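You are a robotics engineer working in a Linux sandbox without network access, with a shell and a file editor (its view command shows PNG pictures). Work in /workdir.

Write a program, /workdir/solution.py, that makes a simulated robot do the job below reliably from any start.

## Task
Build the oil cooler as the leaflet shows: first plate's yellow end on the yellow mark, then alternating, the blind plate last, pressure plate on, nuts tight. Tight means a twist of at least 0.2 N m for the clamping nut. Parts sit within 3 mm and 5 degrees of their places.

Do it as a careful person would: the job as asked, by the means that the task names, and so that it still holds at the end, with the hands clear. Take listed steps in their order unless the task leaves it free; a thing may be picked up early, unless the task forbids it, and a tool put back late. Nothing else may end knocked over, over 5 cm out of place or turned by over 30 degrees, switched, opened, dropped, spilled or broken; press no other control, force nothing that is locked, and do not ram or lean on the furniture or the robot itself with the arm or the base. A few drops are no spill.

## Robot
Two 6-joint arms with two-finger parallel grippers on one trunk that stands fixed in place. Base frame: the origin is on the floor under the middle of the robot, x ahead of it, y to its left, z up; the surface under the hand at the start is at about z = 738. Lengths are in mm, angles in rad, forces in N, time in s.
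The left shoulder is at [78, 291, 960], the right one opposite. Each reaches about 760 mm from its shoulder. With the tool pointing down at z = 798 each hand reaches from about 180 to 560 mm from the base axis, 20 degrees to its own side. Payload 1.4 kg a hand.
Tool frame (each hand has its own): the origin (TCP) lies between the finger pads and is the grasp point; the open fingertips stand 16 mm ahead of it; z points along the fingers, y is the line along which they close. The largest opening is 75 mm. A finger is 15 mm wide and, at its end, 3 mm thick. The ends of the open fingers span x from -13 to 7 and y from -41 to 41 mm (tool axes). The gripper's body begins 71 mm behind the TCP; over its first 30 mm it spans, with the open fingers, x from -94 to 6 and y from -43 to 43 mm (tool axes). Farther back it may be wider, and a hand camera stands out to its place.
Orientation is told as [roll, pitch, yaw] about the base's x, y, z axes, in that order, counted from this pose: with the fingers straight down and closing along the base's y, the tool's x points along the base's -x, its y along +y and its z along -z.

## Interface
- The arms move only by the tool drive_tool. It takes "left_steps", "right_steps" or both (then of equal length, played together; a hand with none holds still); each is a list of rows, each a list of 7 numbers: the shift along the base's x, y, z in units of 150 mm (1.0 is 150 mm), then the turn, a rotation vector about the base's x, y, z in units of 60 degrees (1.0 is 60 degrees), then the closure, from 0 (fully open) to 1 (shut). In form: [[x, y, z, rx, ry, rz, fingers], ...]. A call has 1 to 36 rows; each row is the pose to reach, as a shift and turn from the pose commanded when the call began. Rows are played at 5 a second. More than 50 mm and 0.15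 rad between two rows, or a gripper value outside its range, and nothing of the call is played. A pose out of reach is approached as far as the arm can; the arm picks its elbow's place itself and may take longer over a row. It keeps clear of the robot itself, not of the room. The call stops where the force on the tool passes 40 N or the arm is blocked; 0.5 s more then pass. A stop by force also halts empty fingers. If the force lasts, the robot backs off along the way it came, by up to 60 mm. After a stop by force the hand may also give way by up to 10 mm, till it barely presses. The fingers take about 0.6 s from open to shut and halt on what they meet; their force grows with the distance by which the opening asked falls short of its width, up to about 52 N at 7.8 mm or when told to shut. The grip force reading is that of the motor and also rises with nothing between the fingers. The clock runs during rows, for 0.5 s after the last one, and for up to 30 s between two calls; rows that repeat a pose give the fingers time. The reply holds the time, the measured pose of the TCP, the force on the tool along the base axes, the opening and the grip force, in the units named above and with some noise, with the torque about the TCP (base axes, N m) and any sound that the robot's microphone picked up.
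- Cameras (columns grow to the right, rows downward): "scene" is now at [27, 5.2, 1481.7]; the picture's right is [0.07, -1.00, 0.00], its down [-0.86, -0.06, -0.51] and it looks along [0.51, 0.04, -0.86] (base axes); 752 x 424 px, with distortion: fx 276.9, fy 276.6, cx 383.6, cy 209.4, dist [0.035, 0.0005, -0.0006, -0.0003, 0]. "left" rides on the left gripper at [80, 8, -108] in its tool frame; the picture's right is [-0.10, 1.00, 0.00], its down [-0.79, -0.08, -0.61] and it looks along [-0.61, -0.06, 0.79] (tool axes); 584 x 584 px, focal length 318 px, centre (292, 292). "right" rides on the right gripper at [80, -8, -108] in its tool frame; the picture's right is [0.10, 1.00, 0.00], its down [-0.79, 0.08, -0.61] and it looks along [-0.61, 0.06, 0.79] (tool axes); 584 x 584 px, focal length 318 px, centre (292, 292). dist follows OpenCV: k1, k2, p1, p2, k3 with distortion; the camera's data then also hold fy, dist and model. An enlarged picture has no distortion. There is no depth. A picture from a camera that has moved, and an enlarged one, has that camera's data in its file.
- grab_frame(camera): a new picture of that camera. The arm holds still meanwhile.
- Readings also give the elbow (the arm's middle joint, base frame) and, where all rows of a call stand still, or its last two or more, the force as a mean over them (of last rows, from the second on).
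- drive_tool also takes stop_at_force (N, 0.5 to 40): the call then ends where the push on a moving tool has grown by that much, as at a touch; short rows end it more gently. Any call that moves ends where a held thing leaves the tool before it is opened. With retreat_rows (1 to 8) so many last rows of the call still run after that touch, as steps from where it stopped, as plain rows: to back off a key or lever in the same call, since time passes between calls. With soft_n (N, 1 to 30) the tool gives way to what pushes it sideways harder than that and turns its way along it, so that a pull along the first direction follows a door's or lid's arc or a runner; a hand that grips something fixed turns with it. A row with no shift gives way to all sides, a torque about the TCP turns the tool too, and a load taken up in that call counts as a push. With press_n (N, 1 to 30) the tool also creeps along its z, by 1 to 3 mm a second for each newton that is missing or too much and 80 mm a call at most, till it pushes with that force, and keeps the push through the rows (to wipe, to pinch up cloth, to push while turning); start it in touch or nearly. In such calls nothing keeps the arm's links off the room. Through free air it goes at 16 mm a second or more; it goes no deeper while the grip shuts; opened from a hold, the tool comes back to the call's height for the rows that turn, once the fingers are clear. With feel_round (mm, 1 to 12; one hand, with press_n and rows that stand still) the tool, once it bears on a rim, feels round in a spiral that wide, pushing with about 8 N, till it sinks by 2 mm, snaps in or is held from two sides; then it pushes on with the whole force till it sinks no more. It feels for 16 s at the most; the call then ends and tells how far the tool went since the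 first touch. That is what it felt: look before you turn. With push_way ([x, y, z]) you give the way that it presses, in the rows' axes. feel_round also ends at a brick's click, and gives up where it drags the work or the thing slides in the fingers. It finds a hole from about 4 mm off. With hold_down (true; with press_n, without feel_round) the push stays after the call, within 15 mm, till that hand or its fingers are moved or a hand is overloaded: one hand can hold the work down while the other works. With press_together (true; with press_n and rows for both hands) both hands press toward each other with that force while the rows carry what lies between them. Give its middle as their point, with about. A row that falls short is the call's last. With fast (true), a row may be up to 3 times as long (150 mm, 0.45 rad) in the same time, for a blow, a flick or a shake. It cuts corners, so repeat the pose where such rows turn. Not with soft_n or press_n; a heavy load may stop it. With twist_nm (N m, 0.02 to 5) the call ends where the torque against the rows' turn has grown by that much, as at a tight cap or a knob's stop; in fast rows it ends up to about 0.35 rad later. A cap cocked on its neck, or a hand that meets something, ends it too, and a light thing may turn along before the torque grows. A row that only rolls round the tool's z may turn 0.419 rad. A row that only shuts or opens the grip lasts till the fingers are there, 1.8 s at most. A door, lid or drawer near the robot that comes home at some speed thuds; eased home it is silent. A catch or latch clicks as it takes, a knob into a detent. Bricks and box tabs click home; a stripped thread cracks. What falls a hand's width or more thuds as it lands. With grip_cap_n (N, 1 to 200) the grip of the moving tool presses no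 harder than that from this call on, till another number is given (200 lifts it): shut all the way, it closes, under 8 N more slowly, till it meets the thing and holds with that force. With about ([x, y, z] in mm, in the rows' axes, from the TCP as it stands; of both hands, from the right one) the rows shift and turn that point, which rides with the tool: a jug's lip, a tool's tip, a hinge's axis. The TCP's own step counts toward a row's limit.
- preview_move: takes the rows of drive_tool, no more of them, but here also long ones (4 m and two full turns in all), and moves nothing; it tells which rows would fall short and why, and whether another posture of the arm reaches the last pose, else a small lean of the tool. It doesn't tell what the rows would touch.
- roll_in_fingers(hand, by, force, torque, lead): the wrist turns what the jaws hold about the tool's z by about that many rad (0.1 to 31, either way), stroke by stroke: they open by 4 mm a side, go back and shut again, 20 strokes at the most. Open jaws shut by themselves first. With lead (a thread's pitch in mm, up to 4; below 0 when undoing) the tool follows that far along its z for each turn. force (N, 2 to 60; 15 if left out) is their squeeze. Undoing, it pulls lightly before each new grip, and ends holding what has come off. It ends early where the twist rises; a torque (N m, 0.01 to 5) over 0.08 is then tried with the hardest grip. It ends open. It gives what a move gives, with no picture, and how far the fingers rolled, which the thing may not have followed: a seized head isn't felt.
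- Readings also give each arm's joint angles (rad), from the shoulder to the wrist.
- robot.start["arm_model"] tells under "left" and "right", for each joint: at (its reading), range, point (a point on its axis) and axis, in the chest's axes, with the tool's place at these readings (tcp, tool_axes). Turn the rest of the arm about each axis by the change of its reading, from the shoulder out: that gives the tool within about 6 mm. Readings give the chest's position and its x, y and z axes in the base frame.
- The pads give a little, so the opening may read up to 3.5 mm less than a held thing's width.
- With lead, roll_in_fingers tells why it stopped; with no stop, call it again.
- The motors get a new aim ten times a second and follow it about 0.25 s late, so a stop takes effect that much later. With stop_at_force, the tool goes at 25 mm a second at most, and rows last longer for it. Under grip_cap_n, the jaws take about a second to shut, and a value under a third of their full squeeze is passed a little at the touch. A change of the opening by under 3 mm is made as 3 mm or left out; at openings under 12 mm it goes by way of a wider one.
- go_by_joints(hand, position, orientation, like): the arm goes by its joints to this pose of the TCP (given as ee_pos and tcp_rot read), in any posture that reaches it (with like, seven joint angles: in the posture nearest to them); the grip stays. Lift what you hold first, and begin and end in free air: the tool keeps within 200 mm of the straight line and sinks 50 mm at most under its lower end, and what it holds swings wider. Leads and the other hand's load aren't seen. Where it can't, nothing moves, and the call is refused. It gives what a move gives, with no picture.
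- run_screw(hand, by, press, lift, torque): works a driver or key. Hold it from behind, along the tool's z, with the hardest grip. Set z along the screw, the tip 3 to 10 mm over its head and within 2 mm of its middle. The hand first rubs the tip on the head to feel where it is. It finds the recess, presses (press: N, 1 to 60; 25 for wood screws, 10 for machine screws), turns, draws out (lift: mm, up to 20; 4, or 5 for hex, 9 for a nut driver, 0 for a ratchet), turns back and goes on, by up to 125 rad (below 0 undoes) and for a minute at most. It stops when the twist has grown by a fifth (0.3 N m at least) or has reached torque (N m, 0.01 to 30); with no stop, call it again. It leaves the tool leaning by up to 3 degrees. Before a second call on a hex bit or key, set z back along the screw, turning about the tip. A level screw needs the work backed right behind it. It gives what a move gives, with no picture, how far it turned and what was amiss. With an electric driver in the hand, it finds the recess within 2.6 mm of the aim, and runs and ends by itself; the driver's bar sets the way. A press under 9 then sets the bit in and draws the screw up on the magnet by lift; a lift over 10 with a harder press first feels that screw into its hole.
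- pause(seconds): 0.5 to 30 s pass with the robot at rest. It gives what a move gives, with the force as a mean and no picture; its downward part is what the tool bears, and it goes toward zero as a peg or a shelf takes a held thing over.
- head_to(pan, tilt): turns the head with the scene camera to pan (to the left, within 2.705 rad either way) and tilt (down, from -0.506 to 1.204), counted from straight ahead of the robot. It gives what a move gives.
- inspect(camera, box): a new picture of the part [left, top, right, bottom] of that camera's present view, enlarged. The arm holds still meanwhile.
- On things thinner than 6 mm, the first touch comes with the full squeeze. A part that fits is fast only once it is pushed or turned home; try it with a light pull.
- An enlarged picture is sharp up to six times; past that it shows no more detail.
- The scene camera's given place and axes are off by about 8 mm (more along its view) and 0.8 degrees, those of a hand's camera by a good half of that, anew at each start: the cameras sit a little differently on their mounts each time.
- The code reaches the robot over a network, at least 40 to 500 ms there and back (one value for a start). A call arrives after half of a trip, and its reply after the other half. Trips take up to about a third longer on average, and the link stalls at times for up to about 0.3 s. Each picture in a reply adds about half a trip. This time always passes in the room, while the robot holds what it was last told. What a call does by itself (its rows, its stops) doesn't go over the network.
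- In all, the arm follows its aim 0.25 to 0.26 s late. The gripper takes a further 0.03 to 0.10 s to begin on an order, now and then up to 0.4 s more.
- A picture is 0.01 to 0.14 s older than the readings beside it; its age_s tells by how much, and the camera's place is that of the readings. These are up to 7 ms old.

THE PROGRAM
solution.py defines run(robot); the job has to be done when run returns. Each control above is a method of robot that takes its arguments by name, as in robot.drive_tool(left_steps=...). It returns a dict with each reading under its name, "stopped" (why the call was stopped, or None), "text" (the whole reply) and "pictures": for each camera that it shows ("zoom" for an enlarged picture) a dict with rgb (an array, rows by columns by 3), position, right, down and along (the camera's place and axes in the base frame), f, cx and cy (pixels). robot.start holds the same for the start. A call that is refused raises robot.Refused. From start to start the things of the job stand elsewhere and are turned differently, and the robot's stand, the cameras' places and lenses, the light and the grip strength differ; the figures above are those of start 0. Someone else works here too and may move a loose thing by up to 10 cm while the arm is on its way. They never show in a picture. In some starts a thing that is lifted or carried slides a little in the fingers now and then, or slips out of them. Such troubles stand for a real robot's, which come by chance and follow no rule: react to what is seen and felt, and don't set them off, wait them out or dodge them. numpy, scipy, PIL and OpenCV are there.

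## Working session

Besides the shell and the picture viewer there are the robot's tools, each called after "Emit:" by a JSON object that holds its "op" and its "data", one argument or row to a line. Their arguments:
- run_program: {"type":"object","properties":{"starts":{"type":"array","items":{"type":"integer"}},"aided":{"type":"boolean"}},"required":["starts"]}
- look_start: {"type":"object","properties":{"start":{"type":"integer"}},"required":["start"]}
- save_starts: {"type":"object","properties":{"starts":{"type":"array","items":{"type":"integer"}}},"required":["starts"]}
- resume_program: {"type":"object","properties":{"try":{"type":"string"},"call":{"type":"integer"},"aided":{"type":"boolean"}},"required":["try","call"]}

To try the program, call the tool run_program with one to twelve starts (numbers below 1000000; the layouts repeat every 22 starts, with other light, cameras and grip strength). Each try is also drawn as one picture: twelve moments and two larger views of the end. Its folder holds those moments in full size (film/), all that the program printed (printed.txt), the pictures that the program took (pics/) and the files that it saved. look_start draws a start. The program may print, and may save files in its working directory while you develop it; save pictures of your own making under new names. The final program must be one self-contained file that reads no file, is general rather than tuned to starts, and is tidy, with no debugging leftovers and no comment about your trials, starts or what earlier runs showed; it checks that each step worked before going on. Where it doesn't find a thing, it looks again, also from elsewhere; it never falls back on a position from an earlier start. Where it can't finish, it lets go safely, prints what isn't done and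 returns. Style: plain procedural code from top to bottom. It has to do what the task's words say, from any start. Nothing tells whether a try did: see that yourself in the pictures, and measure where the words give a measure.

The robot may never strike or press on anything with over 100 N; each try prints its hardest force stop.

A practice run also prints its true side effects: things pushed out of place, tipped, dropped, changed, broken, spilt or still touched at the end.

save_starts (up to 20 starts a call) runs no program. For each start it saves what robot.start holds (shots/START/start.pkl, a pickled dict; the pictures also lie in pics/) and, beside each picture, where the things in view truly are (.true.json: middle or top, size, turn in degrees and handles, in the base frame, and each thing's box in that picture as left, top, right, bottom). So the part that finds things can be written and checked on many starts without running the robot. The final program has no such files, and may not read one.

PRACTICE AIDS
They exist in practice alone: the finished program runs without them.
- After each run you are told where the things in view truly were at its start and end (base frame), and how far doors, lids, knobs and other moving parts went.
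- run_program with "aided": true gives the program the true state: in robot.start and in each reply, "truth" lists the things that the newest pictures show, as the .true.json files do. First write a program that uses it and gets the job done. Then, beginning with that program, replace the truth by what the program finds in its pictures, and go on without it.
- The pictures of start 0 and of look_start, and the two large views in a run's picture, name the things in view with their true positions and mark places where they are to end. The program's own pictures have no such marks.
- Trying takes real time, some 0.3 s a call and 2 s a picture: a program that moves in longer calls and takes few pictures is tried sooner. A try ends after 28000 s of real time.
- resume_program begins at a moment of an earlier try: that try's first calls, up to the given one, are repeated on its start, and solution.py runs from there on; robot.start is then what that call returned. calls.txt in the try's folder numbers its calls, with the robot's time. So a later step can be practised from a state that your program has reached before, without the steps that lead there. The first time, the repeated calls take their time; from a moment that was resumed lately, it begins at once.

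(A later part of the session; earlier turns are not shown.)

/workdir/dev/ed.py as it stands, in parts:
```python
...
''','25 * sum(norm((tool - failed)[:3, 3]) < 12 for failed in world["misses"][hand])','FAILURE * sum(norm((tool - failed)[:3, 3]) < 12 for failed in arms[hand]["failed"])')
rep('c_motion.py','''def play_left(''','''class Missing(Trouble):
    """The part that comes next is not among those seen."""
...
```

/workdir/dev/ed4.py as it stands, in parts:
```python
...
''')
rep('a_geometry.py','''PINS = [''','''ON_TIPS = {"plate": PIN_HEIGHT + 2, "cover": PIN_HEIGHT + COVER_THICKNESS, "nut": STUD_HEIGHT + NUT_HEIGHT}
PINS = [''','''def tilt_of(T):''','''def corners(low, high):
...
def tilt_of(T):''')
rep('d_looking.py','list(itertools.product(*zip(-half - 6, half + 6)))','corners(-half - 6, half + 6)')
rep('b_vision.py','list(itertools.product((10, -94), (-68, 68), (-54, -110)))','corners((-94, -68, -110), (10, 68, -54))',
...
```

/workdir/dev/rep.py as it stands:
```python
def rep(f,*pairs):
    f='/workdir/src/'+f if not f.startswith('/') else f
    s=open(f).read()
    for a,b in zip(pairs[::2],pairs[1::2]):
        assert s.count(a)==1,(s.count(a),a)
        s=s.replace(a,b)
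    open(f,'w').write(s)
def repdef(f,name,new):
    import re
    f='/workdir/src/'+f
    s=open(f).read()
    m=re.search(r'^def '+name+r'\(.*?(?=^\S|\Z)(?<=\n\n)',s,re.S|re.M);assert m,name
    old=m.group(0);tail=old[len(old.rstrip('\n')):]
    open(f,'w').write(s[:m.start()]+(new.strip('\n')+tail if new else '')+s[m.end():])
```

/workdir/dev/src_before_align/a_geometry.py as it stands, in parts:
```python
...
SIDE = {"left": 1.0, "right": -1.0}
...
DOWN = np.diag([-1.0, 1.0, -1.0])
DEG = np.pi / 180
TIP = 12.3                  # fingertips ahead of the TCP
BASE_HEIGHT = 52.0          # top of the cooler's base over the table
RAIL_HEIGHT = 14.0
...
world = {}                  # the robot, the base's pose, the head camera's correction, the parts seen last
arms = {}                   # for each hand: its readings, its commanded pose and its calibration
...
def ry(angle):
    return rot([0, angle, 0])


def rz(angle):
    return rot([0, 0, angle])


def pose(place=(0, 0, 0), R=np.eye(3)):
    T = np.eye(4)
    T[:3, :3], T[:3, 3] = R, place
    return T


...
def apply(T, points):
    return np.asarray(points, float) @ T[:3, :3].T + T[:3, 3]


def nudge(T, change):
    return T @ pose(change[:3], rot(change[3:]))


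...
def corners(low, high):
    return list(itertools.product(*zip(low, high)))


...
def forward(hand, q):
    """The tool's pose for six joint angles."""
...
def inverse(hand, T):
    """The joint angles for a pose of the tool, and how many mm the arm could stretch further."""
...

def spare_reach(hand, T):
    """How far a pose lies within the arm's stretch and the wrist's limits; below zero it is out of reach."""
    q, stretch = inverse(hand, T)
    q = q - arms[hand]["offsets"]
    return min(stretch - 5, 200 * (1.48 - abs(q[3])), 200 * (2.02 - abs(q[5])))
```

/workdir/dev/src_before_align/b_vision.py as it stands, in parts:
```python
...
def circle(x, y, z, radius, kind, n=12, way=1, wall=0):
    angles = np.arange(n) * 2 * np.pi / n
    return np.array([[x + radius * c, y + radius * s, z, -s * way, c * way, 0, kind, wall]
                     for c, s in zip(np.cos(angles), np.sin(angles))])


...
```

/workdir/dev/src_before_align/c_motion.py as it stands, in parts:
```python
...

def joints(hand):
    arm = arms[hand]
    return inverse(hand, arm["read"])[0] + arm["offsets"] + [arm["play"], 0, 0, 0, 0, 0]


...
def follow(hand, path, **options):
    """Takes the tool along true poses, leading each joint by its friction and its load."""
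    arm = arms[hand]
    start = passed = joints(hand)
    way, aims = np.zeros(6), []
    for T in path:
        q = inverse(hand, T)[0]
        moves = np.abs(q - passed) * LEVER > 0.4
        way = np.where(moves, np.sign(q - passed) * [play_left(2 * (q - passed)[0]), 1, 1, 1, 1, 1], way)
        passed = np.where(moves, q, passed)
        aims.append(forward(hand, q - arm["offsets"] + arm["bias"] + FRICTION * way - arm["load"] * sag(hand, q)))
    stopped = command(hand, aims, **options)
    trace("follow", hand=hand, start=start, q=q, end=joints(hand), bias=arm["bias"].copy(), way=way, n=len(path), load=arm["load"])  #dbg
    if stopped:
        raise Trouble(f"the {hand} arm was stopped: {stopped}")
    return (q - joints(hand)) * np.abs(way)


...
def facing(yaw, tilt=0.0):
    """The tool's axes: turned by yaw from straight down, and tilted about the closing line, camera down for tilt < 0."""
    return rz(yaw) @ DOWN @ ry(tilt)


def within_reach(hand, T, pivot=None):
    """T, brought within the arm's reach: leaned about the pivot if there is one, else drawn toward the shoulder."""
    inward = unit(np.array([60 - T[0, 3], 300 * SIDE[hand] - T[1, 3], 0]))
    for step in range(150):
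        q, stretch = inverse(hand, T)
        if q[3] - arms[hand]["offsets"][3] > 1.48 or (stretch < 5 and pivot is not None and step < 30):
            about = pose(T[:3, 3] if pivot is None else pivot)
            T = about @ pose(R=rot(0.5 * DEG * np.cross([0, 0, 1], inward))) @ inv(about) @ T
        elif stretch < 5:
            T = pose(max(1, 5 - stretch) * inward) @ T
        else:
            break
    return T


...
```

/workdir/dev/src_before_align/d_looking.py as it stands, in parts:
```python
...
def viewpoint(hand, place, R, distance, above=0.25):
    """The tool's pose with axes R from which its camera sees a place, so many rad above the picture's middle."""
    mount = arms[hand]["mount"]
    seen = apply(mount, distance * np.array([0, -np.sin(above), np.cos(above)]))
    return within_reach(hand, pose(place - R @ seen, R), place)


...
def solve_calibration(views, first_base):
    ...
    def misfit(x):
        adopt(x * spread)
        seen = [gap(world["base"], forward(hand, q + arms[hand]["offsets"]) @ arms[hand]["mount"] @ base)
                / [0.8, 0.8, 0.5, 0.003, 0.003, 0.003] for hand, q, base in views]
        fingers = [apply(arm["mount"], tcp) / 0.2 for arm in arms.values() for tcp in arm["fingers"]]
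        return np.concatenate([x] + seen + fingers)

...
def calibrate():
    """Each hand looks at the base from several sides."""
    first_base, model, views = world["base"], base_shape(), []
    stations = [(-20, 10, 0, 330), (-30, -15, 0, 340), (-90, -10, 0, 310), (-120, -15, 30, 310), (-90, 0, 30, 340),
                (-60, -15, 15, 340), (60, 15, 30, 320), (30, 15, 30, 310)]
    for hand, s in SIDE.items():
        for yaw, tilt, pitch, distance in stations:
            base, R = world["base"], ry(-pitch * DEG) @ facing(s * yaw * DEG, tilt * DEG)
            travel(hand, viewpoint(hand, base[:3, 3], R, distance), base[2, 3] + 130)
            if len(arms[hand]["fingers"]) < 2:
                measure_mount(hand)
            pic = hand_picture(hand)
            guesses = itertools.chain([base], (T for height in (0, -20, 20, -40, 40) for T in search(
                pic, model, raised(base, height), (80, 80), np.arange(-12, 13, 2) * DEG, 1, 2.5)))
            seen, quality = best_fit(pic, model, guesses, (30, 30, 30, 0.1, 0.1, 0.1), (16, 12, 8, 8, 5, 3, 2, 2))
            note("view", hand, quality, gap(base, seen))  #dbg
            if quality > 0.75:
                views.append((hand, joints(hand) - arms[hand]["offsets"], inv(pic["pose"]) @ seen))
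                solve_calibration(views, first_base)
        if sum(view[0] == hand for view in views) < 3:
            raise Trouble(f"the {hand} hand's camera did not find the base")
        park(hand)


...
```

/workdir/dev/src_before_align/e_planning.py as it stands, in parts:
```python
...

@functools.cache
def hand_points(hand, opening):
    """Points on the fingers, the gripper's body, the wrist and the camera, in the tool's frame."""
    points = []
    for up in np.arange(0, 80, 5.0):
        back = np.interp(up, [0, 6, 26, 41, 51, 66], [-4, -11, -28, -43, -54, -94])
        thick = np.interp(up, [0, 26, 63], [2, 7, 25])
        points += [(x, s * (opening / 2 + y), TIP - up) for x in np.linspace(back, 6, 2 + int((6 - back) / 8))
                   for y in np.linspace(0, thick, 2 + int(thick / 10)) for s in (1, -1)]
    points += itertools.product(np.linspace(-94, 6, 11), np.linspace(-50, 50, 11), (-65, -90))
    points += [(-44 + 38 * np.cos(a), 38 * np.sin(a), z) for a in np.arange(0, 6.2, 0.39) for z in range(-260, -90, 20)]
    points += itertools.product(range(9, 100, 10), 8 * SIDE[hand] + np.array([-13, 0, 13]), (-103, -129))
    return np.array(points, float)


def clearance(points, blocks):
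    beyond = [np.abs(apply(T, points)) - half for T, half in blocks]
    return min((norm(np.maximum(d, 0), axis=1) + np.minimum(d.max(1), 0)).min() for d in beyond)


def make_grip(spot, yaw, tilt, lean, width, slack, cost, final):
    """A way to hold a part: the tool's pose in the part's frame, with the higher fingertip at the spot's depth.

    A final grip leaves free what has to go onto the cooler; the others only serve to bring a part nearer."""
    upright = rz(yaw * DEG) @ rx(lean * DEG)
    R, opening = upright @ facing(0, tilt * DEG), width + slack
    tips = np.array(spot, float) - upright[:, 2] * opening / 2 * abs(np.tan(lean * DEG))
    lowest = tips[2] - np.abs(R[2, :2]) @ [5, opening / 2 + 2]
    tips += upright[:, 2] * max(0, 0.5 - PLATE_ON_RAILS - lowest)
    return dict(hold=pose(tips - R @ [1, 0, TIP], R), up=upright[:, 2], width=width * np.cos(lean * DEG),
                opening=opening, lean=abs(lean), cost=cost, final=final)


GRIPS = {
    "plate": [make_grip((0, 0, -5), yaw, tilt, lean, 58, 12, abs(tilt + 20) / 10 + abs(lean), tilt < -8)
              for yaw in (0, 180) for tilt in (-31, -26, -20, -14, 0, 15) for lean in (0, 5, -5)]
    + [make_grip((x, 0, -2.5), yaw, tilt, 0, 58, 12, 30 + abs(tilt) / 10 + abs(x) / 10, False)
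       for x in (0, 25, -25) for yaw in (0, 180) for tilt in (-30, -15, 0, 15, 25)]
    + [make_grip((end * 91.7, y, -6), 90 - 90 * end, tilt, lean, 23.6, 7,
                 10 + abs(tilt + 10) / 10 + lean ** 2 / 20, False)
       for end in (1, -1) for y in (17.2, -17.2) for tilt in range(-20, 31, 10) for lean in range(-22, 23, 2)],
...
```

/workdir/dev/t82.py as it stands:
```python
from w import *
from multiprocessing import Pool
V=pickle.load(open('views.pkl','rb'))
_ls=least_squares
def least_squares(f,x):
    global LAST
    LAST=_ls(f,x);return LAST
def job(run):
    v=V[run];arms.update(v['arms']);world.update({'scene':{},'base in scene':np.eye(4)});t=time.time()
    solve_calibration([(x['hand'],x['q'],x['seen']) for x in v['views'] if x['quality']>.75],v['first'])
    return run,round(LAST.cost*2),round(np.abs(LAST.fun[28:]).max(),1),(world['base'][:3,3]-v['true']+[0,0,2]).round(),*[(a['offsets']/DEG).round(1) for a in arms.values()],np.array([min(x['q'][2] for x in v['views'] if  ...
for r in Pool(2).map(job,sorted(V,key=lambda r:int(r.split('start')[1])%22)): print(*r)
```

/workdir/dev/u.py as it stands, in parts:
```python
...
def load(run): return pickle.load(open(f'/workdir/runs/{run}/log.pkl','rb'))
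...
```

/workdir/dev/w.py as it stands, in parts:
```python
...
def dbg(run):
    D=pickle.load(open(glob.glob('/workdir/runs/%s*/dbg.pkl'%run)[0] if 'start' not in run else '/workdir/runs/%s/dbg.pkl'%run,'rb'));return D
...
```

```bash
cd /workdir/dev && python - <<'E'
from rep import *
s=open('../src/a_geometry.py').read();s=s[:s.index('def spare_reach')]+'''@functools.cache
def alignment(hand):
    """For a rad of offset in each joint, the shift and turn of the whole arm that best make up for it at the work."""
    places = np.array(corners((320, 140 * SIDE[hand], 790), (540, 460 * SIDE[hand], 930)))
    postures = [inverse(hand, pose(place, DOWN))[0] for place in places]
    moves = [np.c_[np.eye(3), np.cross(np.eye(3), place).T] for place in places]
    errors = [np.transpose([place - forward(hand, q + step)[:3, 3] for step in np.eye(6) / 1e5]) * 1e5
              for place, q in zip(places, postures)]
    return np.linalg.lstsq(np.vstack(moves), np.vstack(errors), rcond=None)[0]


def offsets_at(hand, read):
    """How far the joints truly stand from their readings.

    Their own offsets show little in the TCP's place, as if the arm had been aligned with the work afterward. A
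    stretched arm cannot bend enough for that, so there the offsets show more."""
    own, T = arms[hand]["offsets"], forward(hand, read)
    step = (inverse(hand, nudge(pose(), alignment(hand) @ own / 1e3) @ T)[0] - inverse(hand, T)[0]) * 1e3
    return own + DROOP + step / max(1, np.abs(step).max() / 0.16)


def as_read(hand, q):
    """The readings at which the joints truly stand at q."""
    read = q
    for _ in range(3):
        read = q - offsets_at(hand, read)
    return read


def reserves(hand, T):
    """How far a pose lies within the arm's stretch, the wrist's bend and its roll; below zero it is out of reach."""
    q, stretch = inverse(hand, T)
    read = as_read(hand, q) if stretch > 0 else q
    wrist = [1.48, 2.02] - np.maximum(np.abs(read), np.abs(q) - 0.04)[[3, 5]]
    return stretch - 64.5 * max(0.22, 0.28 + q[2] - read[2]) ** 2, *200 * wrist


def spare_reach(hand, T):
    return min(reserves(hand, T))

'''
open('../src/a_geometry.py','w').write(s)
rep('a_geometry.py','''BASE_HEIGHT = 52.0 ''','''DROOP = np.array([0, 0.0055, 0.0045, 0, 0, 0])      # of the joints behind their motors, under the arm's weight
BASE_HEIGHT = 52.0 ''')
rep('c_motion.py','''def joints(hand):
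    arm = arms[hand]
    return inverse(hand, arm["read"])[0] + arm["offsets"] + [arm["play"], 0, 0, 0, 0, 0]
''','''def readings(hand):
    return inverse(hand, arms[hand]["read"])[0] + [arms[hand]["play"], 0, 0, 0, 0, 0]


def joints(hand):
    return readings(hand) + offsets_at(hand, readings(hand))
''','q - arm["offsets"] + arm["bias"]','as_read(hand, q) + arm["bias"]',
'''        q, stretch = inverse(hand, T)
        if q[3] - arms[hand]["offsets"][3] > 1.48 or (stretch < 5 and pivot is not None and step < 30):''',
'''        stretch, bend, _ = reserves(hand, T)
        if bend < 0 or (stretch < 0 and pivot is not None and step < 30):''',
'''        elif stretch < 5:
            T = pose(max(1, 5 - stretch) * inward) @ T''','''        elif stretch < 0:
            T = pose(max(1, -stretch) * inward) @ T''')
rep('d_looking.py','forward(hand, q + arms[hand]["offsets"])','forward(hand, q + offsets_at(hand, q))','joints(hand) - arms[hand]["offsets"]','readings(hand)')
E
sed -i 's/^_ls=least_squares/import w\n_ls=least_squares/; s/^def job(run):/w.least_squares=least_squares\ndef job(run):/' t82.py; python t82.py; python -c "
from w import *
print([round(inverse('left',pose(p,DOWN))[1]) for p in corners((320,140,790),(540,460,930))])"
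```

```text
033_start44 92 2.4 [ 3. -1.  2.] [ 1.  -0.3  0.4 -1.6 -1.6  2.1] [ 0.9  0.2  0.4 -0.3  0.7 -1.9] [0.77 0.52] 0.8
033_start23 94 2.1 [2. 1. 1.] [-2.  -0.8  0.3 -0.6  1.   2.1] [ 1.   0.2  0.7 -1.  -0.5 -0.3] [0.54 0.51] 1.2
034_start45 82 2.2 [5. 2. 2.] [-1.8 -0.3  0.7 -1.   0.7  1.7] [ 1.3  0.6  1.  -1.4 -0.9 -0.6] [0.55 0.56] 1.8
033_start24 110 2.5 [4. 2. 2.] [-3.1 -0.2  0.7  0.5  3.  -0.9] [-1.5  0.7 -0.  -1.4  0.5  1.7] [0.67 0.5 ] 2.1
034_start46 97 2.0 [3. 2. 2.] [-3.2 -0.3  0.6  0.5  3.  -0.7] [-1.5  0.8 -0.4 -1.1  0.6  1.7] [0.72 0.5 ] 1.7
033_start69 145 4.3 [12.  1.  4.] [ 0.4  0.2 -0.5 -3.6  1.8  1.6] [ 4.3  0.2  0.5 -4.2 -1.7  0.9] [0.96 0.46] 1.0
034_start48 78 2.1 [ 5. -0.  3.] [ 0.4  0.8  1.  -1.7  0.7 -1.2] [-2.  -0.3 -0.2 -0.9  1.   2.3] [0.63 0.59] 2.4
032_start5 134 2.4 [-3. -1.  0.] [ 2.2 -0.7  0.2  0.3 -1.4 -0.7] [ 0.2 -0.   1.1  0.9  0.6 -2.8] [0.57 0.56] 1.4
032_start6 272 5.2 [-2.  1. -0.] [ 2.2  0.5  1.4 -3.6 -1.   0.6] [ 0.9 -0.2  2.3  2.2 -0.4 -4.8] [0.63 0.57] 1.3
034_start50 837 12.8 [-2. -4.  2.] [ 4.8 -0.1 -0.6 -2.1 -1.1 -1. ] [-3.  -0.4 -3.3  7.2  1.  -1.6] [0.66 0.51] 1.1
034_start51 78 2.2 [ 1. -0.  1.] [-1.  -0.   0.3 -0.9  1.   0.6] [-0.7 -0.4  0.1  2.  -0.2 -0.8] [0.54 0.54] 1.4
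034_start52 87 2.2 [3. 0. 2.] [-2.2  0.   0.7  0.5 -1.   1.9] [-1.4  0.5  0.  -0.5  0.5  0.9] [0.81 0.53] 0.8
034_start53 100 2.5 [-0.  0.  0.] [-1.4 -1.   0.5  1.7  0.9 -0.7] [-1.6  0.9  0.2 -2.   0.1  2.5] [0.66 0.51] 1.1
034_start54 100 2.6 [7. 1. 2.] [ 2.7 -0.6  1.  -0.3 -2.  -0.7] [-2.9  0.1  0.9  0.1 -2.   3.9] [0.81 0.52] 1.4
032_start11 299 4.2 [ 0. -2.  2.] [-0.3  0.6 -0.3 -0.4 -0.5  1. ] [-10.1   2.2  -3.2   7.2   2.6   1.3] [0.57 0.56] 1.2
032_start12 172 2.9 [-3.  0. -2.] [ 1.7  0.5  0.8 -4.9 -1.5  3.5] [ 4.7  0.5  1.9 -4.5  1.1 -3.7] [0.75 0.51] 1.1
034_start56 141 2.7 [-2.  0. -1.] [ 1.8  0.5  1.2 -5.4 -1.5  3.4] [ 4.2  0.5  0.8 -3.5  1.2 -3.3] [0.69 0.47] 1.9
033_start13 120 2.3 [ 1. -0. -0.] [ 1.3  0.2  0.5 -0.9 -1.4  0.3] [-0.2 -0.2  2.3  1.6  0.3 -3.8] [0.84 0.56] 1.1
033_start36 79 2.2 [11. -2.  4.] [ 0.8  0.1 -0.4 -2.4  1.6  0.3] [-1.7 -0.7  1.1 -1.9  0.4  2.8] [0.72 0.54] 1.1
033_start15 237 6.0 [-3.  0.  1.] [-3.6 -0.5 -0.5  5.   1.7 -2. ] [-1.6 -1.   1.   1.8 -1.6  1.4] [0.7  0.55] 0.9
033_start38 110 2.8 [-14.   0.  -5.] [-1.1  1.4  0.8 -1.   2.  -2.1] [ 2.4 -0.7  0.7 -2.  -0.3 -0.2] [0.53 0.96] 1.4
033_start39 98 2.0 [-2.  1. -1.] [-2.4 -0.4  0.6  0.4  0.8  1. ] [-0.   1.   0.7  0.  -0.6 -1.2] [0.84 0.51] 0.8
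034_start61 91 1.9 [-2.  2. -0.] [-2.9 -0.2  0.7  0.2  0.9  1.2] [ 0.2  1.1  0.2  0.4 -0.5 -1.4] [0.88 0.48] 1.1
033_start40 818 7.8 [ 7. -1.  4.] [-0.3  1.6  0.  -3.5  0.7  1.5] [-1.6  2.  -1.6  7.3  1.5 -7.5] [0.7  0.56] 0.9
034_start40 795 7.8 [ 7. -1.  4.] [-0.2  1.5 -0.  -3.4  0.7  1.4] [-1.6  2.  -1.5  7.2  1.5 -7.5] [0.7  0.55] 1.0
033_start41 95 2.3 [-1.  2. -1.] [-1.1  0.4  0.2 -4.5  3.7  1.2] [ 2.2  1.   0.5 -2.4 -0.4 -0.9] [0.77 0.51] 1.4
034_start63 98 1.9 [-2.  1. -1.] [-0.6  0.3  0.9 -5.1  3.7  0.8] [ 1.7  0.9  0.8 -2.7 -0.4 -0.4] [0.74 0.52] 2.3
[185, 130, 185, 130, -16, -52, -16, -52]
```

```bash
cd /workdir/dev && for b in "300, 120 * SIDE[hand], 790), (470, 480 * SIDE[hand], 990" "350, 120 * SIDE[hand], 790), (470, 480 * SIDE[hand], 990" "300, 150 * SIDE[hand], 790), (470, 450 * SIDE[hand], 890" "300, 100 * SIDE[hand], 790), (470, 450 * SIDE[hand], 990" "300, 150 * SIDE[hand], 800), (470, 450 * SIDE[hand], 1000"; do python - "$b" <<'E'
import re,sys
s=open('../src/a_geometry.py').read();s=re.sub(r'places = np.array\(corners\(\(.*\)\)\)','places = np.array(corners((%s)))'%sys.argv[1],s);open('../src/a_geometry.py','w').write(s)
E
python t82.py > o.txt; awk '{s+=$2} END {print s/NR}' o.txt; done; cat o.txt
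```

```text
186.556
203.963
90.7778
215.333
198.259
033_start44 63 2.1 [-6. -0. -2.] [ 1.  -0.5  0.3 -1.2 -1.9  2.1] [ 1.5  0.6 -0.1  0.1  0.2 -2.2] [0.77 0.52] 0.9
033_start23 64 2.1 [-5. -0. -2.] [-1.4 -0.5  0.3 -0.4  0.5  1.5] [ 1.5  0.5  0.7 -0.8 -1.1 -0.9] [0.54 0.51] 1.1
034_start45 68 2.3 [-4.  1. -2.] [-1.7 -0.2  0.2 -0.3  0.4  1.6] [ 1.8  0.6  0.3 -0.5 -1.1 -1.1] [0.55 0.56] 1.2
033_start24 106 2.4 [-2.  1.  1.] [-3.8  0.   0.4  0.8  3.  -0.5] [-2.1  0.2  0.5 -1.5  0.6  2.3] [0.67 0.5 ] 1.0
034_start46 94 1.9 [-3.  0.  1.] [-3.9  0.1  0.3  0.9  3.  -0.3] [-2.1  0.2  0.5 -1.4  0.7  2.1] [0.72 0.5 ] 0.8
033_start69 154 4.3 [ 2. -0.  0.] [ 1.   0.4  0.2 -4.2  1.7  0.9] [ 4.4  0.6  1.1 -5.1 -1.8  0.8] [0.96 0.46] 1.0
034_start48 67 1.9 [-5.  0. -1.] [ 0.2  1.1  0.6 -1.   0.4 -1.3] [-1.7 -0.5  0.1 -0.9  0.9  2.1] [0.63 0.59] 0.9
032_start5 112 2.4 [-2. -0.  0.] [ 2.7 -0.4  0.2  0.3 -1.6 -1.2] [ 0.7  0.2  1.2  1.1  0.3 -3.4] [0.57 0.56] 0.9
032_start6 209 4.6 [-3.  1. -1.] [ 3.2  0.7  1.  -3.  -1.4 -0.5] [ 1.2  0.1  2.   2.7 -0.9 -5.1] [0.63 0.57] 1.3
034_start50 818 13.2 [-1. -1.  0.] [ 3.8  0.9  0.4 -2.9 -1.5 -0.9] [-1.5 -0.  -2.   5.8  0.5 -2.7] [0.66 0.51] 1.1
034_start51 82 2.2 [-1. -1.  0.] [-1.1  0.2  0.5 -1.   0.8  0.6] [-0.7 -0.4  0.5  1.7 -0.2 -0.9] [0.54 0.54] 1.1
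034_start52 78 2.1 [-3. -0. -0.] [-2.2  0.3  0.2  1.  -1.1  1.8] [-1.4  0.4  0.2 -0.4  0.4  0.8] [0.81 0.53] 1.0
034_start53 98 2.5 [-2.  0. -0.] [-2.  -0.7  0.5  1.7  0.8 -0.4] [-0.9  0.6  0.5 -2.  -0.1  1.9] [0.66 0.51] 1.6
034_start54 77 2.0 [-2.  1. -1.] [ 3.1 -0.1  0.3  0.3 -2.3 -1.3] [-1.7 -0.1  0.4  0.7 -2.2  2.9] [0.81 0.52] 1.0
032_start11 322 5.9 [-5.  2. -1.] [-1.2 -0.2  0.6 -0.5 -0.2  1.4] [-8.3  1.4 -2.4  7.1  3.  -0.7] [0.57 0.56] 11.6
032_start12 116 2.1 [-2. -1. -1.] [ 2.6  0.9  0.9 -4.9 -2.1  2.7] [ 4.5  0.9  0.9 -3.6  0.8 -3.5] [0.75 0.51] 1.3
034_start56 116 2.1 [-1.  1. -1.] [ 2.1  0.8  1.  -5.  -1.9  3.1] [ 4.8  0.8  0.8 -3.5  0.9 -3.8] [0.69 0.47] 1.3
033_start13 98 2.2 [ 0.  0. -1.] [ 1.9  0.3  0.4 -0.8 -1.6 -0.3] [-0.1  0.1  2.1  1.9 -0.  -3.9] [0.84 0.56] 1.1
033_start36 66 1.5 [-4. -2. -2.] [ 1.3 -0.1  0.  -2.5  1.4 -0.2] [-1.7 -0.3  0.7 -1.4  0.   2.7] [0.72 0.54] 1.2
033_start15 183 6.4 [-3.  0. -0.] [-6.1  0.5 -0.4  4.7  1.1  0.2] [-0.8 -1.3  0.4  2.7 -2.   1. ] [0.7  0.55] 1.3
033_start38 205 4.3 [-10.  -1.  -6.] [ 0.6  2.4 -3.8  2.1  1.7 -3.2] [ 1.5  0.4 -0.6 -0.2 -0.6 -0.5] [0.53 0.96] 2.0
033_start39 92 2.1 [-3. -0. -1.] [-2.6 -0.   0.5  0.6  0.7  0.8] [ 0.1  1.  -0.   0.9 -0.7 -1.3] [0.84 0.51] 0.7
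034_start61 84 2.1 [-3.  1. -1.] [-3.2  0.2  0.4  0.7  0.8  1.1] [ 0.4  0.9 -0.2  1.  -0.5 -1.6] [0.88 0.48] 0.8
033_start40 920 10.5 [-2.  4. -1.] [-3.3  1.5  1.3 -3.7  0.9  3.3] [-1.   0.6  2.   5.4  1.2 -8.2] [0.7  0.56] 1.1
034_start40 895 10.6 [-2.  4. -1.] [-3.2  1.5  1.3 -3.7  0.9  3.3] [-1.1  0.6  2.1  5.3  1.2 -8.1] [0.7  0.55] 0.9
033_start41 83 2.4 [-2. -0. -2.] [-0.6  0.4  0.4 -4.4  3.5  0.7] [ 2.4  0.5  0.9 -2.3 -0.5 -1.1] [0.77 0.51] 1.2
034_start63 83 2.2 [-1. -0. -1.] [-0.3  0.4  0.3 -4.4  3.5  0.5] [ 2.   0.3  1.1 -2.3 -0.4 -0.7] [0.74 0.52] 1.7
```

```bash
cd /workdir/dev && python - <<'E'
from rep import *
repdef('a_geometry.py','alignment','''def alignment(hand):
    """For a rad of offset in each joint, the shift and turn of the whole arm that best make up for it at the work."""
    moves, errors = [], []
    for corner in corners((300, 150 * SIDE[hand], 790), (470, 450 * SIDE[hand], 890)):
        q = inverse(hand, pose(corner, DOWN))[0]
        *moved, place = [forward(hand, q + step)[:3, 3] for step in np.eye(7, 6) / 1e4]
        moves.append(np.c_[np.eye(3), np.cross(np.eye(3), place).T])
        errors.append((place - moved).T * 1e4)
    return np.linalg.lstsq(np.vstack(moves), np.vstack(errors), rcond=None)[0]
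''')
E
for b in "300, 120 * SIDE[hand], 790), (470, 480 * SIDE[hand], 990" "350, 120 * SIDE[hand], 790), (470, 480 * SIDE[hand], 990" "300, 150 * SIDE[hand], 790), (470, 450 * SIDE[hand], 890" "300, 100 * SIDE[hand], 790), (470, 450 * SIDE[hand], 990" "350, 150 * SIDE[hand], 800), (500, 450 * SIDE[hand], 950" "300, 150 * SIDE[hand], 800), (450, 450 * SIDE[hand], 1000"; do python - "$b" <<'E'
import re,sys
s=open('../src/a_geometry.py').read();s=re.sub(r'in corners\(\(.*\)\):','in corners((%s)):'%sys.argv[1],s);open('../src/a_geometry.py','w').write(s)
E
python t82.py > o.txt; awk '{s+=$2} END {print s/NR}' o.txt; done; cat o.txt
```

```text
91.5926
88
90.7778
93.8889
88.3333
86.2963
033_start44 73 2.1 [-2. -0.  0.] [ 0.  -0.6  0.7 -1.7 -1.7  2.3] [ 0.   0.5  0.3 -0.4  0.4 -2.2] [0.77 0.52] 1.0
033_start23 77 2.0 [-1. -0.  0.] [ 0.  -0.4  0.6 -0.9  0.7  2.3] [ 0.   0.4  0.9 -1.  -0.9 -0.8] [0.54 0.51] 0.7
034_start45 72 2.2 [-1.  1.  0.] [ 0.  -0.1  0.4 -0.8  0.6  2.3] [-0.   0.5  0.5 -0.8 -0.9 -1.1] [0.55 0.56] 0.6
033_start24 89 2.4 [-1.  1.  1.] [0.  0.3 0.6 0.6 2.9 0.2] [-0.   0.1  0.6 -1.5  0.7  2.8] [0.67 0.5 ] 1.3
034_start46 76 1.7 [-2.  0.  1.] [0.  0.3 0.6 0.6 2.9 0.4] [ 0.   0.   0.7 -1.5  0.8  2.6] [0.72 0.5 ] 0.7
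033_start69 86 2.1 [ 1. -0.  0.] [-0.   0.6  0.3 -4.2  1.7  1.3] [-0.2 -0.3  0.7 -4.3 -1.6 -0.3] [0.96 0.46] 0.6
034_start48 70 2.2 [-2.  0.  0.] [ 0.   1.   0.9 -1.3  0.6 -1.2] [ 0.  -0.5  0.3 -1.2  1.1  2.8] [0.63 0.59] 1.2
032_start5 103 2.4 [-2. -1.  1.] [-0.  -0.6  0.2  0.3 -1.6 -1.8] [ 0.6  0.6  1.1  1.   0.1 -3. ] [0.57 0.56] 2.8
032_start6 83 2.2 [-1. -1.  1.] [-0.  -0.3  0.7 -2.7 -1.4 -2.3] [ 2.4  0.5  0.6  3.5  0.  -0.7] [0.63 0.57] 1.4
034_start50 80 2.2 [-0. -2.  1.] [ 0.   0.   0.5 -2.7 -1.5 -2.4] [ 2.1  0.3  1.   3.3 -0.1 -1.1] [0.66 0.51] 1.2
034_start51 81 2.2 [-1. -1.  0.] [-0.   0.2  0.5 -1.   0.8  0.5] [-0.  -0.3  0.3  1.8 -0.2 -0.4] [0.54 0.54] 0.8
034_start52 74 2.1 [-1. -0.  1.] [ 0.   0.3  0.6  0.6 -1.1  2.1] [-0.   0.4  0.4 -0.7  0.5  1.2] [0.81 0.53] 1.2
034_start53 98 2.3 [-2.  0.  0.] [ 0.  -0.7  0.6  1.6  0.8 -0.2] [-0.   0.9  0.2 -1.9 -0.1  2.7] [0.66 0.51] 1.1
034_start54 71 1.8 [ 0.  2. -0.] [ 0.  -0.5  0.6 -0.  -2.1 -1.7] [ 0.   0.3  0.3  0.4 -2.1  3.6] [0.81 0.52] 0.6
032_start11 86 2.4 [-2. -0.  0.] [-0.   0.9  0.4 -0.9 -0.7  1.5] [-1.1  0.6  1.1  4.4  2.6  0.7] [0.57 0.56] 1.4
032_start12 89 1.9 [-1. -1. -0.] [ 1.6  0.8  0.3 -4.6 -2.   2.2] [-0.   0.9  0.9 -3.5  0.9 -3.8] [0.75 0.51] 0.9
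034_start56 82 2.2 [-0. -0. -0.] [ 1.5  0.8  0.4 -4.7 -2.   2. ] [-0.   0.5  1.  -3.4  1.1 -4.2] [0.69 0.47] 1.0
033_start13 99 2.4 [ 0. -0. -1.] [ 0.  -0.4  0.5 -0.6 -1.5 -1.1] [ 0.3  0.6  1.1  2.6  0.2 -2.7] [0.84 0.56] 1.2
033_start36 75 1.9 [-1. -2. -0.] [ 0.  -0.1  0.4 -2.9  1.5  0.1] [-0.   0.   0.7 -1.7  0.2  3.6] [0.72 0.54] 1.1
033_start15 123 3.1 [-1.  0.  1.] [1.2 0.6 1.  3.4 0.9 0.7] [ 0.  -0.9  0.8  2.  -2.2  1. ] [0.7  0.55] 1.2
033_start38 96 2.6 [-1. -0. -1.] [ 0.   0.8  1.4 -0.9  1.8 -2.2] [-0.  -0.1  0.5 -1.6 -0.6 -1. ] [0.53 0.96] 1.3
033_start39 87 2.3 [-2.  0. -0.] [-0.   0.3  0.7  0.3  0.7  1.4] [ 0.   1.1 -0.1  0.7 -0.6 -1.3] [0.84 0.51] 0.7
034_start61 75 2.2 [-1.  1.  0.] [0.  0.6 0.8 0.3 0.8 1.9] [-0.   0.9 -0.   0.7 -0.5 -1.7] [0.88 0.48] 1.2
033_start40 111 3.4 [-1. -2.  0.] [-0.  -0.5  0.6 -3.1  0.6  0.7] [-0.1  0.7  1.3  6.7  2.9  2.2] [0.7  0.56] 0.9
034_start40 91 3.0 [-1. -2.  0.] [ 0.  -0.6  0.5 -3.1  0.6  0.7] [-0.2  0.6  1.4  6.6  2.9  2.2] [0.7  0.55] 1.2
033_start41 89 2.1 [-1. -0. -0.] [-1.   0.5  0.1 -4.4  3.7  1.8] [-0.   0.3  0.9 -2.2 -0.4 -1.3] [0.77 0.51] 0.9
034_start63 94 2.2 [ 0. -1.  1.] [-1.2  0.5 -0.1 -4.4  3.8  1.4] [-0.   0.1  1.1 -2.3 -0.3 -0.8] [0.74 0.52] 1.0
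```

```bash
cd /workdir/dev && for b in "0, 0.004, 0.007, 0, 0, 0" "0, 0.004, 0.009, -0.005, 0, 0" "0, 0.004, 0.007, 0.004, 0, 0" "0, 0.002, 0.01, 0, 0, 0" "0, 0.0055, 0.0045, -0.005, 0, 0"; do python - "$b" <<'E'
import re,sys
s=open('../src/a_geometry.py').read();s=re.sub(r'DROOP = np.array\(\[.*\]\)','DROOP = np.array([%s])'%sys.argv[1],s);open('../src/a_geometry.py','w').write(s)
E
python t82.py > o.txt; awk '{s+=$2} END {print s/NR}' o.txt; done; cat > t83.py <<'E'
from w import *
V=pickle.load(open('views.pkl','rb'))
for run in ('033_start69','033_start38','034_start61','034_start40','034_start45'):
    v=V[run];arms.update(v['arms'])
    for h,s in SIDE.items():
        arms[h]['offsets']=np.zeros(6)
        print(run,h,[(round(inverse(h,T:=viewpoint(h,v['base'][:3,3],ry(-p*DEG)@facing(s*y*DEG,t*DEG),d))[1]),round(T[2,3])) for y,t,p,d in [(-20, 10, 0, 330), (-30, -15, 0, 340), (-90, -10, 0, 310),(-20,10,0,380),(-90,-10,0,360),(-90,10,0,360)]])
E
python t83.py
```

```text
86.4444
88.4074
87.6296
87
87.4444
033_start69 left [(27, 972), (98, 965), (25, 949), (43, 1011), (32, 989), (33, 1006)]
033_start69 right [(6, 958), (9, 962), (8, 939), (6, 997), (8, 977), (6, 989)]
033_start38 left [(6, 962), (8, 965), (5, 945), (6, 999), (5, 982), (5, 992)]
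033_start38 right [(34, 985), (103, 977), (31, 961), (48, 1024), (38, 1001), (38, 1019)]
034_start61 left [(35, 978), (107, 970), (27, 954), (49, 1018), (34, 994), (37, 1013)]
034_start61 right [(6, 952), (9, 952), (6, 930), (6, 988), (5, 969), (6, 977)]
034_start40 left [(17, 990), (44, 991), (12, 972), (27, 1028), (17, 1011), (18, 1027)]
034_start40 right [(6, 977), (7, 982), (6, 960), (7, 1014), (7, 998), (6, 1008)]
034_start45 left [(8, 973), (24, 978), (8, 956), (18, 1012), (11, 995), (11, 1008)]
034_start45 right [(7, 973), (13, 979), (5, 956), (15, 1012), (8, 995), (9, 1007)]
```

```bash
cd /workdir/dev && sed -i 's/^DROOP = np.array(\[.*\])  */DROOP = np.array([0, 0.004, 0.007, 0, 0, 0])      /' ../src/a_geometry.py && cat > t83.py <<'E'
from w import *
V=pickle.load(open('views.pkl','rb'));out=[]
for st in itertools.product((-135,-120,-105,-90,-60,0,30),(-15,0,15),(0,10),(340,400)):
  y,t,p,d=st;r=[]
  for run in ('033_start69','033_start38','034_start61','034_start45'):
    v=V[run];arms.update(v['arms'])
    for h,s in SIDE.items():
        arms[h]['offsets']=np.zeros(6);T=viewpoint(h,v['base'][:3,3],ry(-p*DEG)@facing(s*y*DEG,t*DEG),d)
        r.append((inverse(h,T)[1],reserves(h,T)[2],T[2,3]))
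  r=np.array(r);out.append((r[:,0].max().round(),r[:,1].min().round(),r[:,2].max().round(),st))
for o in sorted(out)[:14]: print(*o)
E
python t83.py
```

```text
31.0 -38.0 990.0 (-135, -15, 10, 340)
31.0 -5.0 1001.0 (-135, 0, 0, 340)
31.0 8.0 984.0 (-120, -15, 10, 340)
32.0 5.0 982.0 (-120, -15, 0, 340)
32.0 31.0 1006.0 (-135, 15, 0, 340)
32.0 98.0 998.0 (-105, 0, 0, 340)
33.0 -43.0 988.0 (-135, -15, 0, 340)
33.0 46.0 999.0 (-120, 0, 0, 340)
33.0 55.0 978.0 (-105, -15, 0, 340)
33.0 108.0 977.0 (-90, -15, 0, 340)
34.0 143.0 1004.0 (-105, 15, 0, 340)
34.0 194.0 1002.0 (-90, 15, 0, 340)
35.0 88.0 1005.0 (-120, 15, 0, 340)
35.0 139.0 995.0 (30, 0, 0, 340)
```

```bash
cd /workdir/dev && python - <<'E'
from w import *
for d in sorted(glob.glob('/workdir/runs/03[34]*'))[:24]:
    D=dbg(d.split('/')[-1]);B=np.array([t['bias'] for t in D['trace'] if t['tag']=='follow'])
    print(d[-11:],(np.abs(B).max(0)*1000).round(),end=' | ')
D=dbg('034_start54');world.update(D['world']);arms.update(D['arms'])
print([p['pose'][:3,3] for p in world['parts']['nut']]);print([(t['name'],t['centre'],t.get('size'),t['yaw']) for t in D['truth'] if 'plate' not in t['name']])
c,H=world['clutter'];im=cv2.imread('/workdir/runs/034_start54/clutter.png');im=np.pad(im[...,0],1)
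im=cv2.resize(np.dstack([im]*3),None,fx=3,fy=3)
for lv,col in ((20,(0,255,255)),(100,(0,0,255))):
    cv2.drawContours(im,cv2.findContours(cv2.resize(np.uint8(H>lv),None,fx=3,fy=3),0,1)[0],-1,col,1)
for p in world['parts']['nut']:
    u=(p['pose'][:2,3]-c)/2*3;cv2.circle(im,(int(u[1]),int(u[0])),19,(0,255,0),1)
cv2.imwrite('a.png',im[::-1,::-1][:,1100:])
E
```

```text
033_start13 [ 1. 27. 23. 11.  5.  5.] | 033_start15 [ 5.  9. 24. 28.  7.  6.] | 033_start23 [ 6.  7. 23. 24.  5. 17.] | 033_start24 [ 3.  6. 10.  9.  4.  7.] | 033_start36 [ 3.  7. 16. 11.  4.  3.] | 033_start38 [ 3. 12. 11. 10.  2.  6.] | 033_start39 [ 3. 20. 31. 30.  4.  7.] | 033_start40 [ 5.  6. 10. 14.  4.  4.] | 033_start41 [ 2.  7. 11.  7.  3.  4.] | 033_start44 [ 3. 12. 14.  9.  3.  5.] | 033_start69 [ 7. 10. 27. 21.  6.  4.] | 034_start40 [ 5. 15. 21. 49.  6.  6.] | 034_start45 [ 2.  6. 10.  6.  3.  3.] | 034_start46 [ 1. 15. 18. 12.  3.  2.] | 034_start48 [ 3.  6. 14.  8.  5.  3.] | 034_start50 [ 2. 29. 53. 41.  3.  2.] | 034_start51 [ 3. 10. 12. 10.  3.  2.] | 034_start52 [2. 6. 7. 5. 2. 2.] | 034_start53 [ 3.  6. 17. 15.  5.  7.] | 034_start54 [ 2.  6. 10.  8.  4.  4.] | 034_start56 [ 2.  6. 11.  6.  6.  3.] | 034_start61 [ 1. 12. 18. 13.  3.  3.] | 034_start63 [2. 9. 9. 6. 3. 3.] | [array([ 551.23, -347.25,  756.64])]
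[('clamping nut', [473.0, 180.0, 846.0], [26.0, 26.0, 16.0], 13.0), ('clamping nut', [556.0, 83.0, 846.0], [26.0, 26.0, 16.0], -130.0), ('clamping nut', [547.0, 186.0, 846.0], [26.0, 26.0, 16.0], -108.0), ('clamping nut', [549.0, -351.0, 743.0], [26.0, 26.0, 16.0], -68.0), ('retaining cap', [412.0, -504.0, 743.0], [18.0, 18.0, 15.0], -85.0), ('bronze bush', [416.0, -634.0, 750.0], [36.0, 36.0, 29.0], -85.0), ('filter candle', [485.0, -550.0, 807.0], [22.0, 22.0, 127.0], -85.0), ('filter candle', [489.0, -606.0, 807.0], [22.0, 22.0, 127.0], -85.0), ('distance tube', [506.0, -466.0, 817.0], [16.0, 16.0, 100.0], -85.0)]Traceback (most recent call last):
  File "<stdin>", line 13, in <module>
cv2.error: OpenCV(4.12.0) /io/opencv/modules/imgcodecs/src/loadsave.cpp:1146: error: (-215:Assertion failed) !_img.empty() in function 'imwrite'
```

View /workdir/dev/a.png

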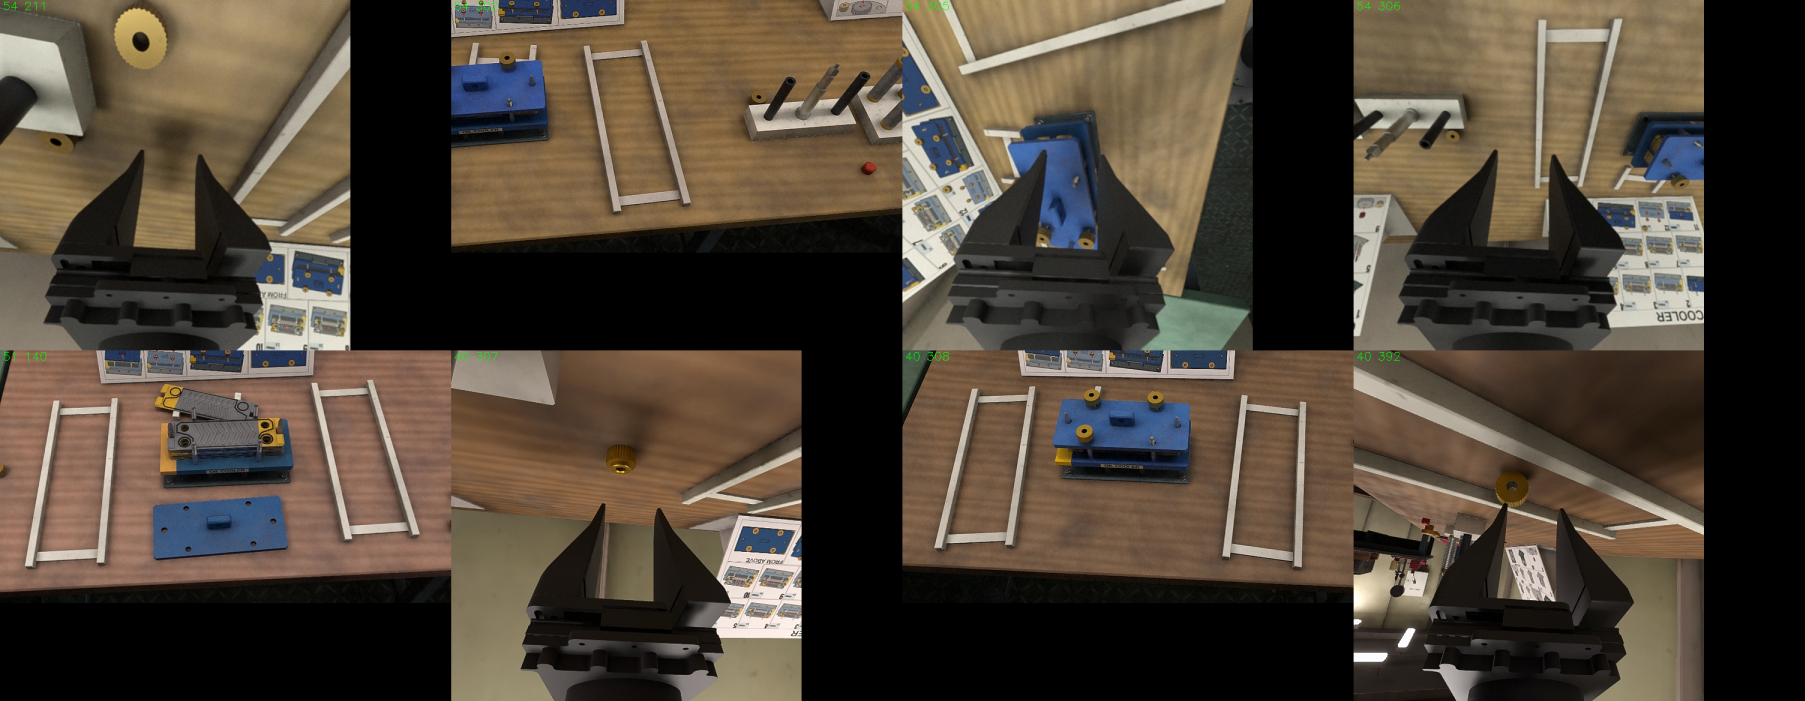

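```bash
cd /workdir/dev && cat > t84.py <<'E'
from w import *
D=dbg('034_start54');world.update(D['world']);arms.update(D['arms'])
c,H=world['clutter'];im=cv2.imread('/workdir/runs/034_start54/clutter.png');im=np.pad(im[...,0],1)
im=cv2.resize(np.dstack([im]*3),None,fx=3,fy=3)
for lv,col in ((20,(0,255,255)),(100,(0,0,255))):
    cv2.drawContours(im,cv2.findContours(cv2.resize(np.uint8(H>lv),None,fx=3,fy=3),0,1)[0],-1,col,1)
for p,r in (((549,-351),13),((506,-466),8),((496,-350),8),((501,-408),12)):
    u=(p-c)/2*3;cv2.circle(im,(int(u[0]),int(u[1])),int(r*1.5),(0,255,0),1)
P=apply(pose([501,-408,0],rz(-85*DEG)),[(84,26,0),(84,-26,0),(-84,-26,0),(-84,26,0)])[:,:2]
cv2.polylines(im,[np.int32((P-c)*1.5)],True,(0,255,0),1)
cv2.imwrite('a.png',im[:1000].transpose(1,0,2)[::-1,::-1])
E
python t84.py
```

```text
(no output)
```

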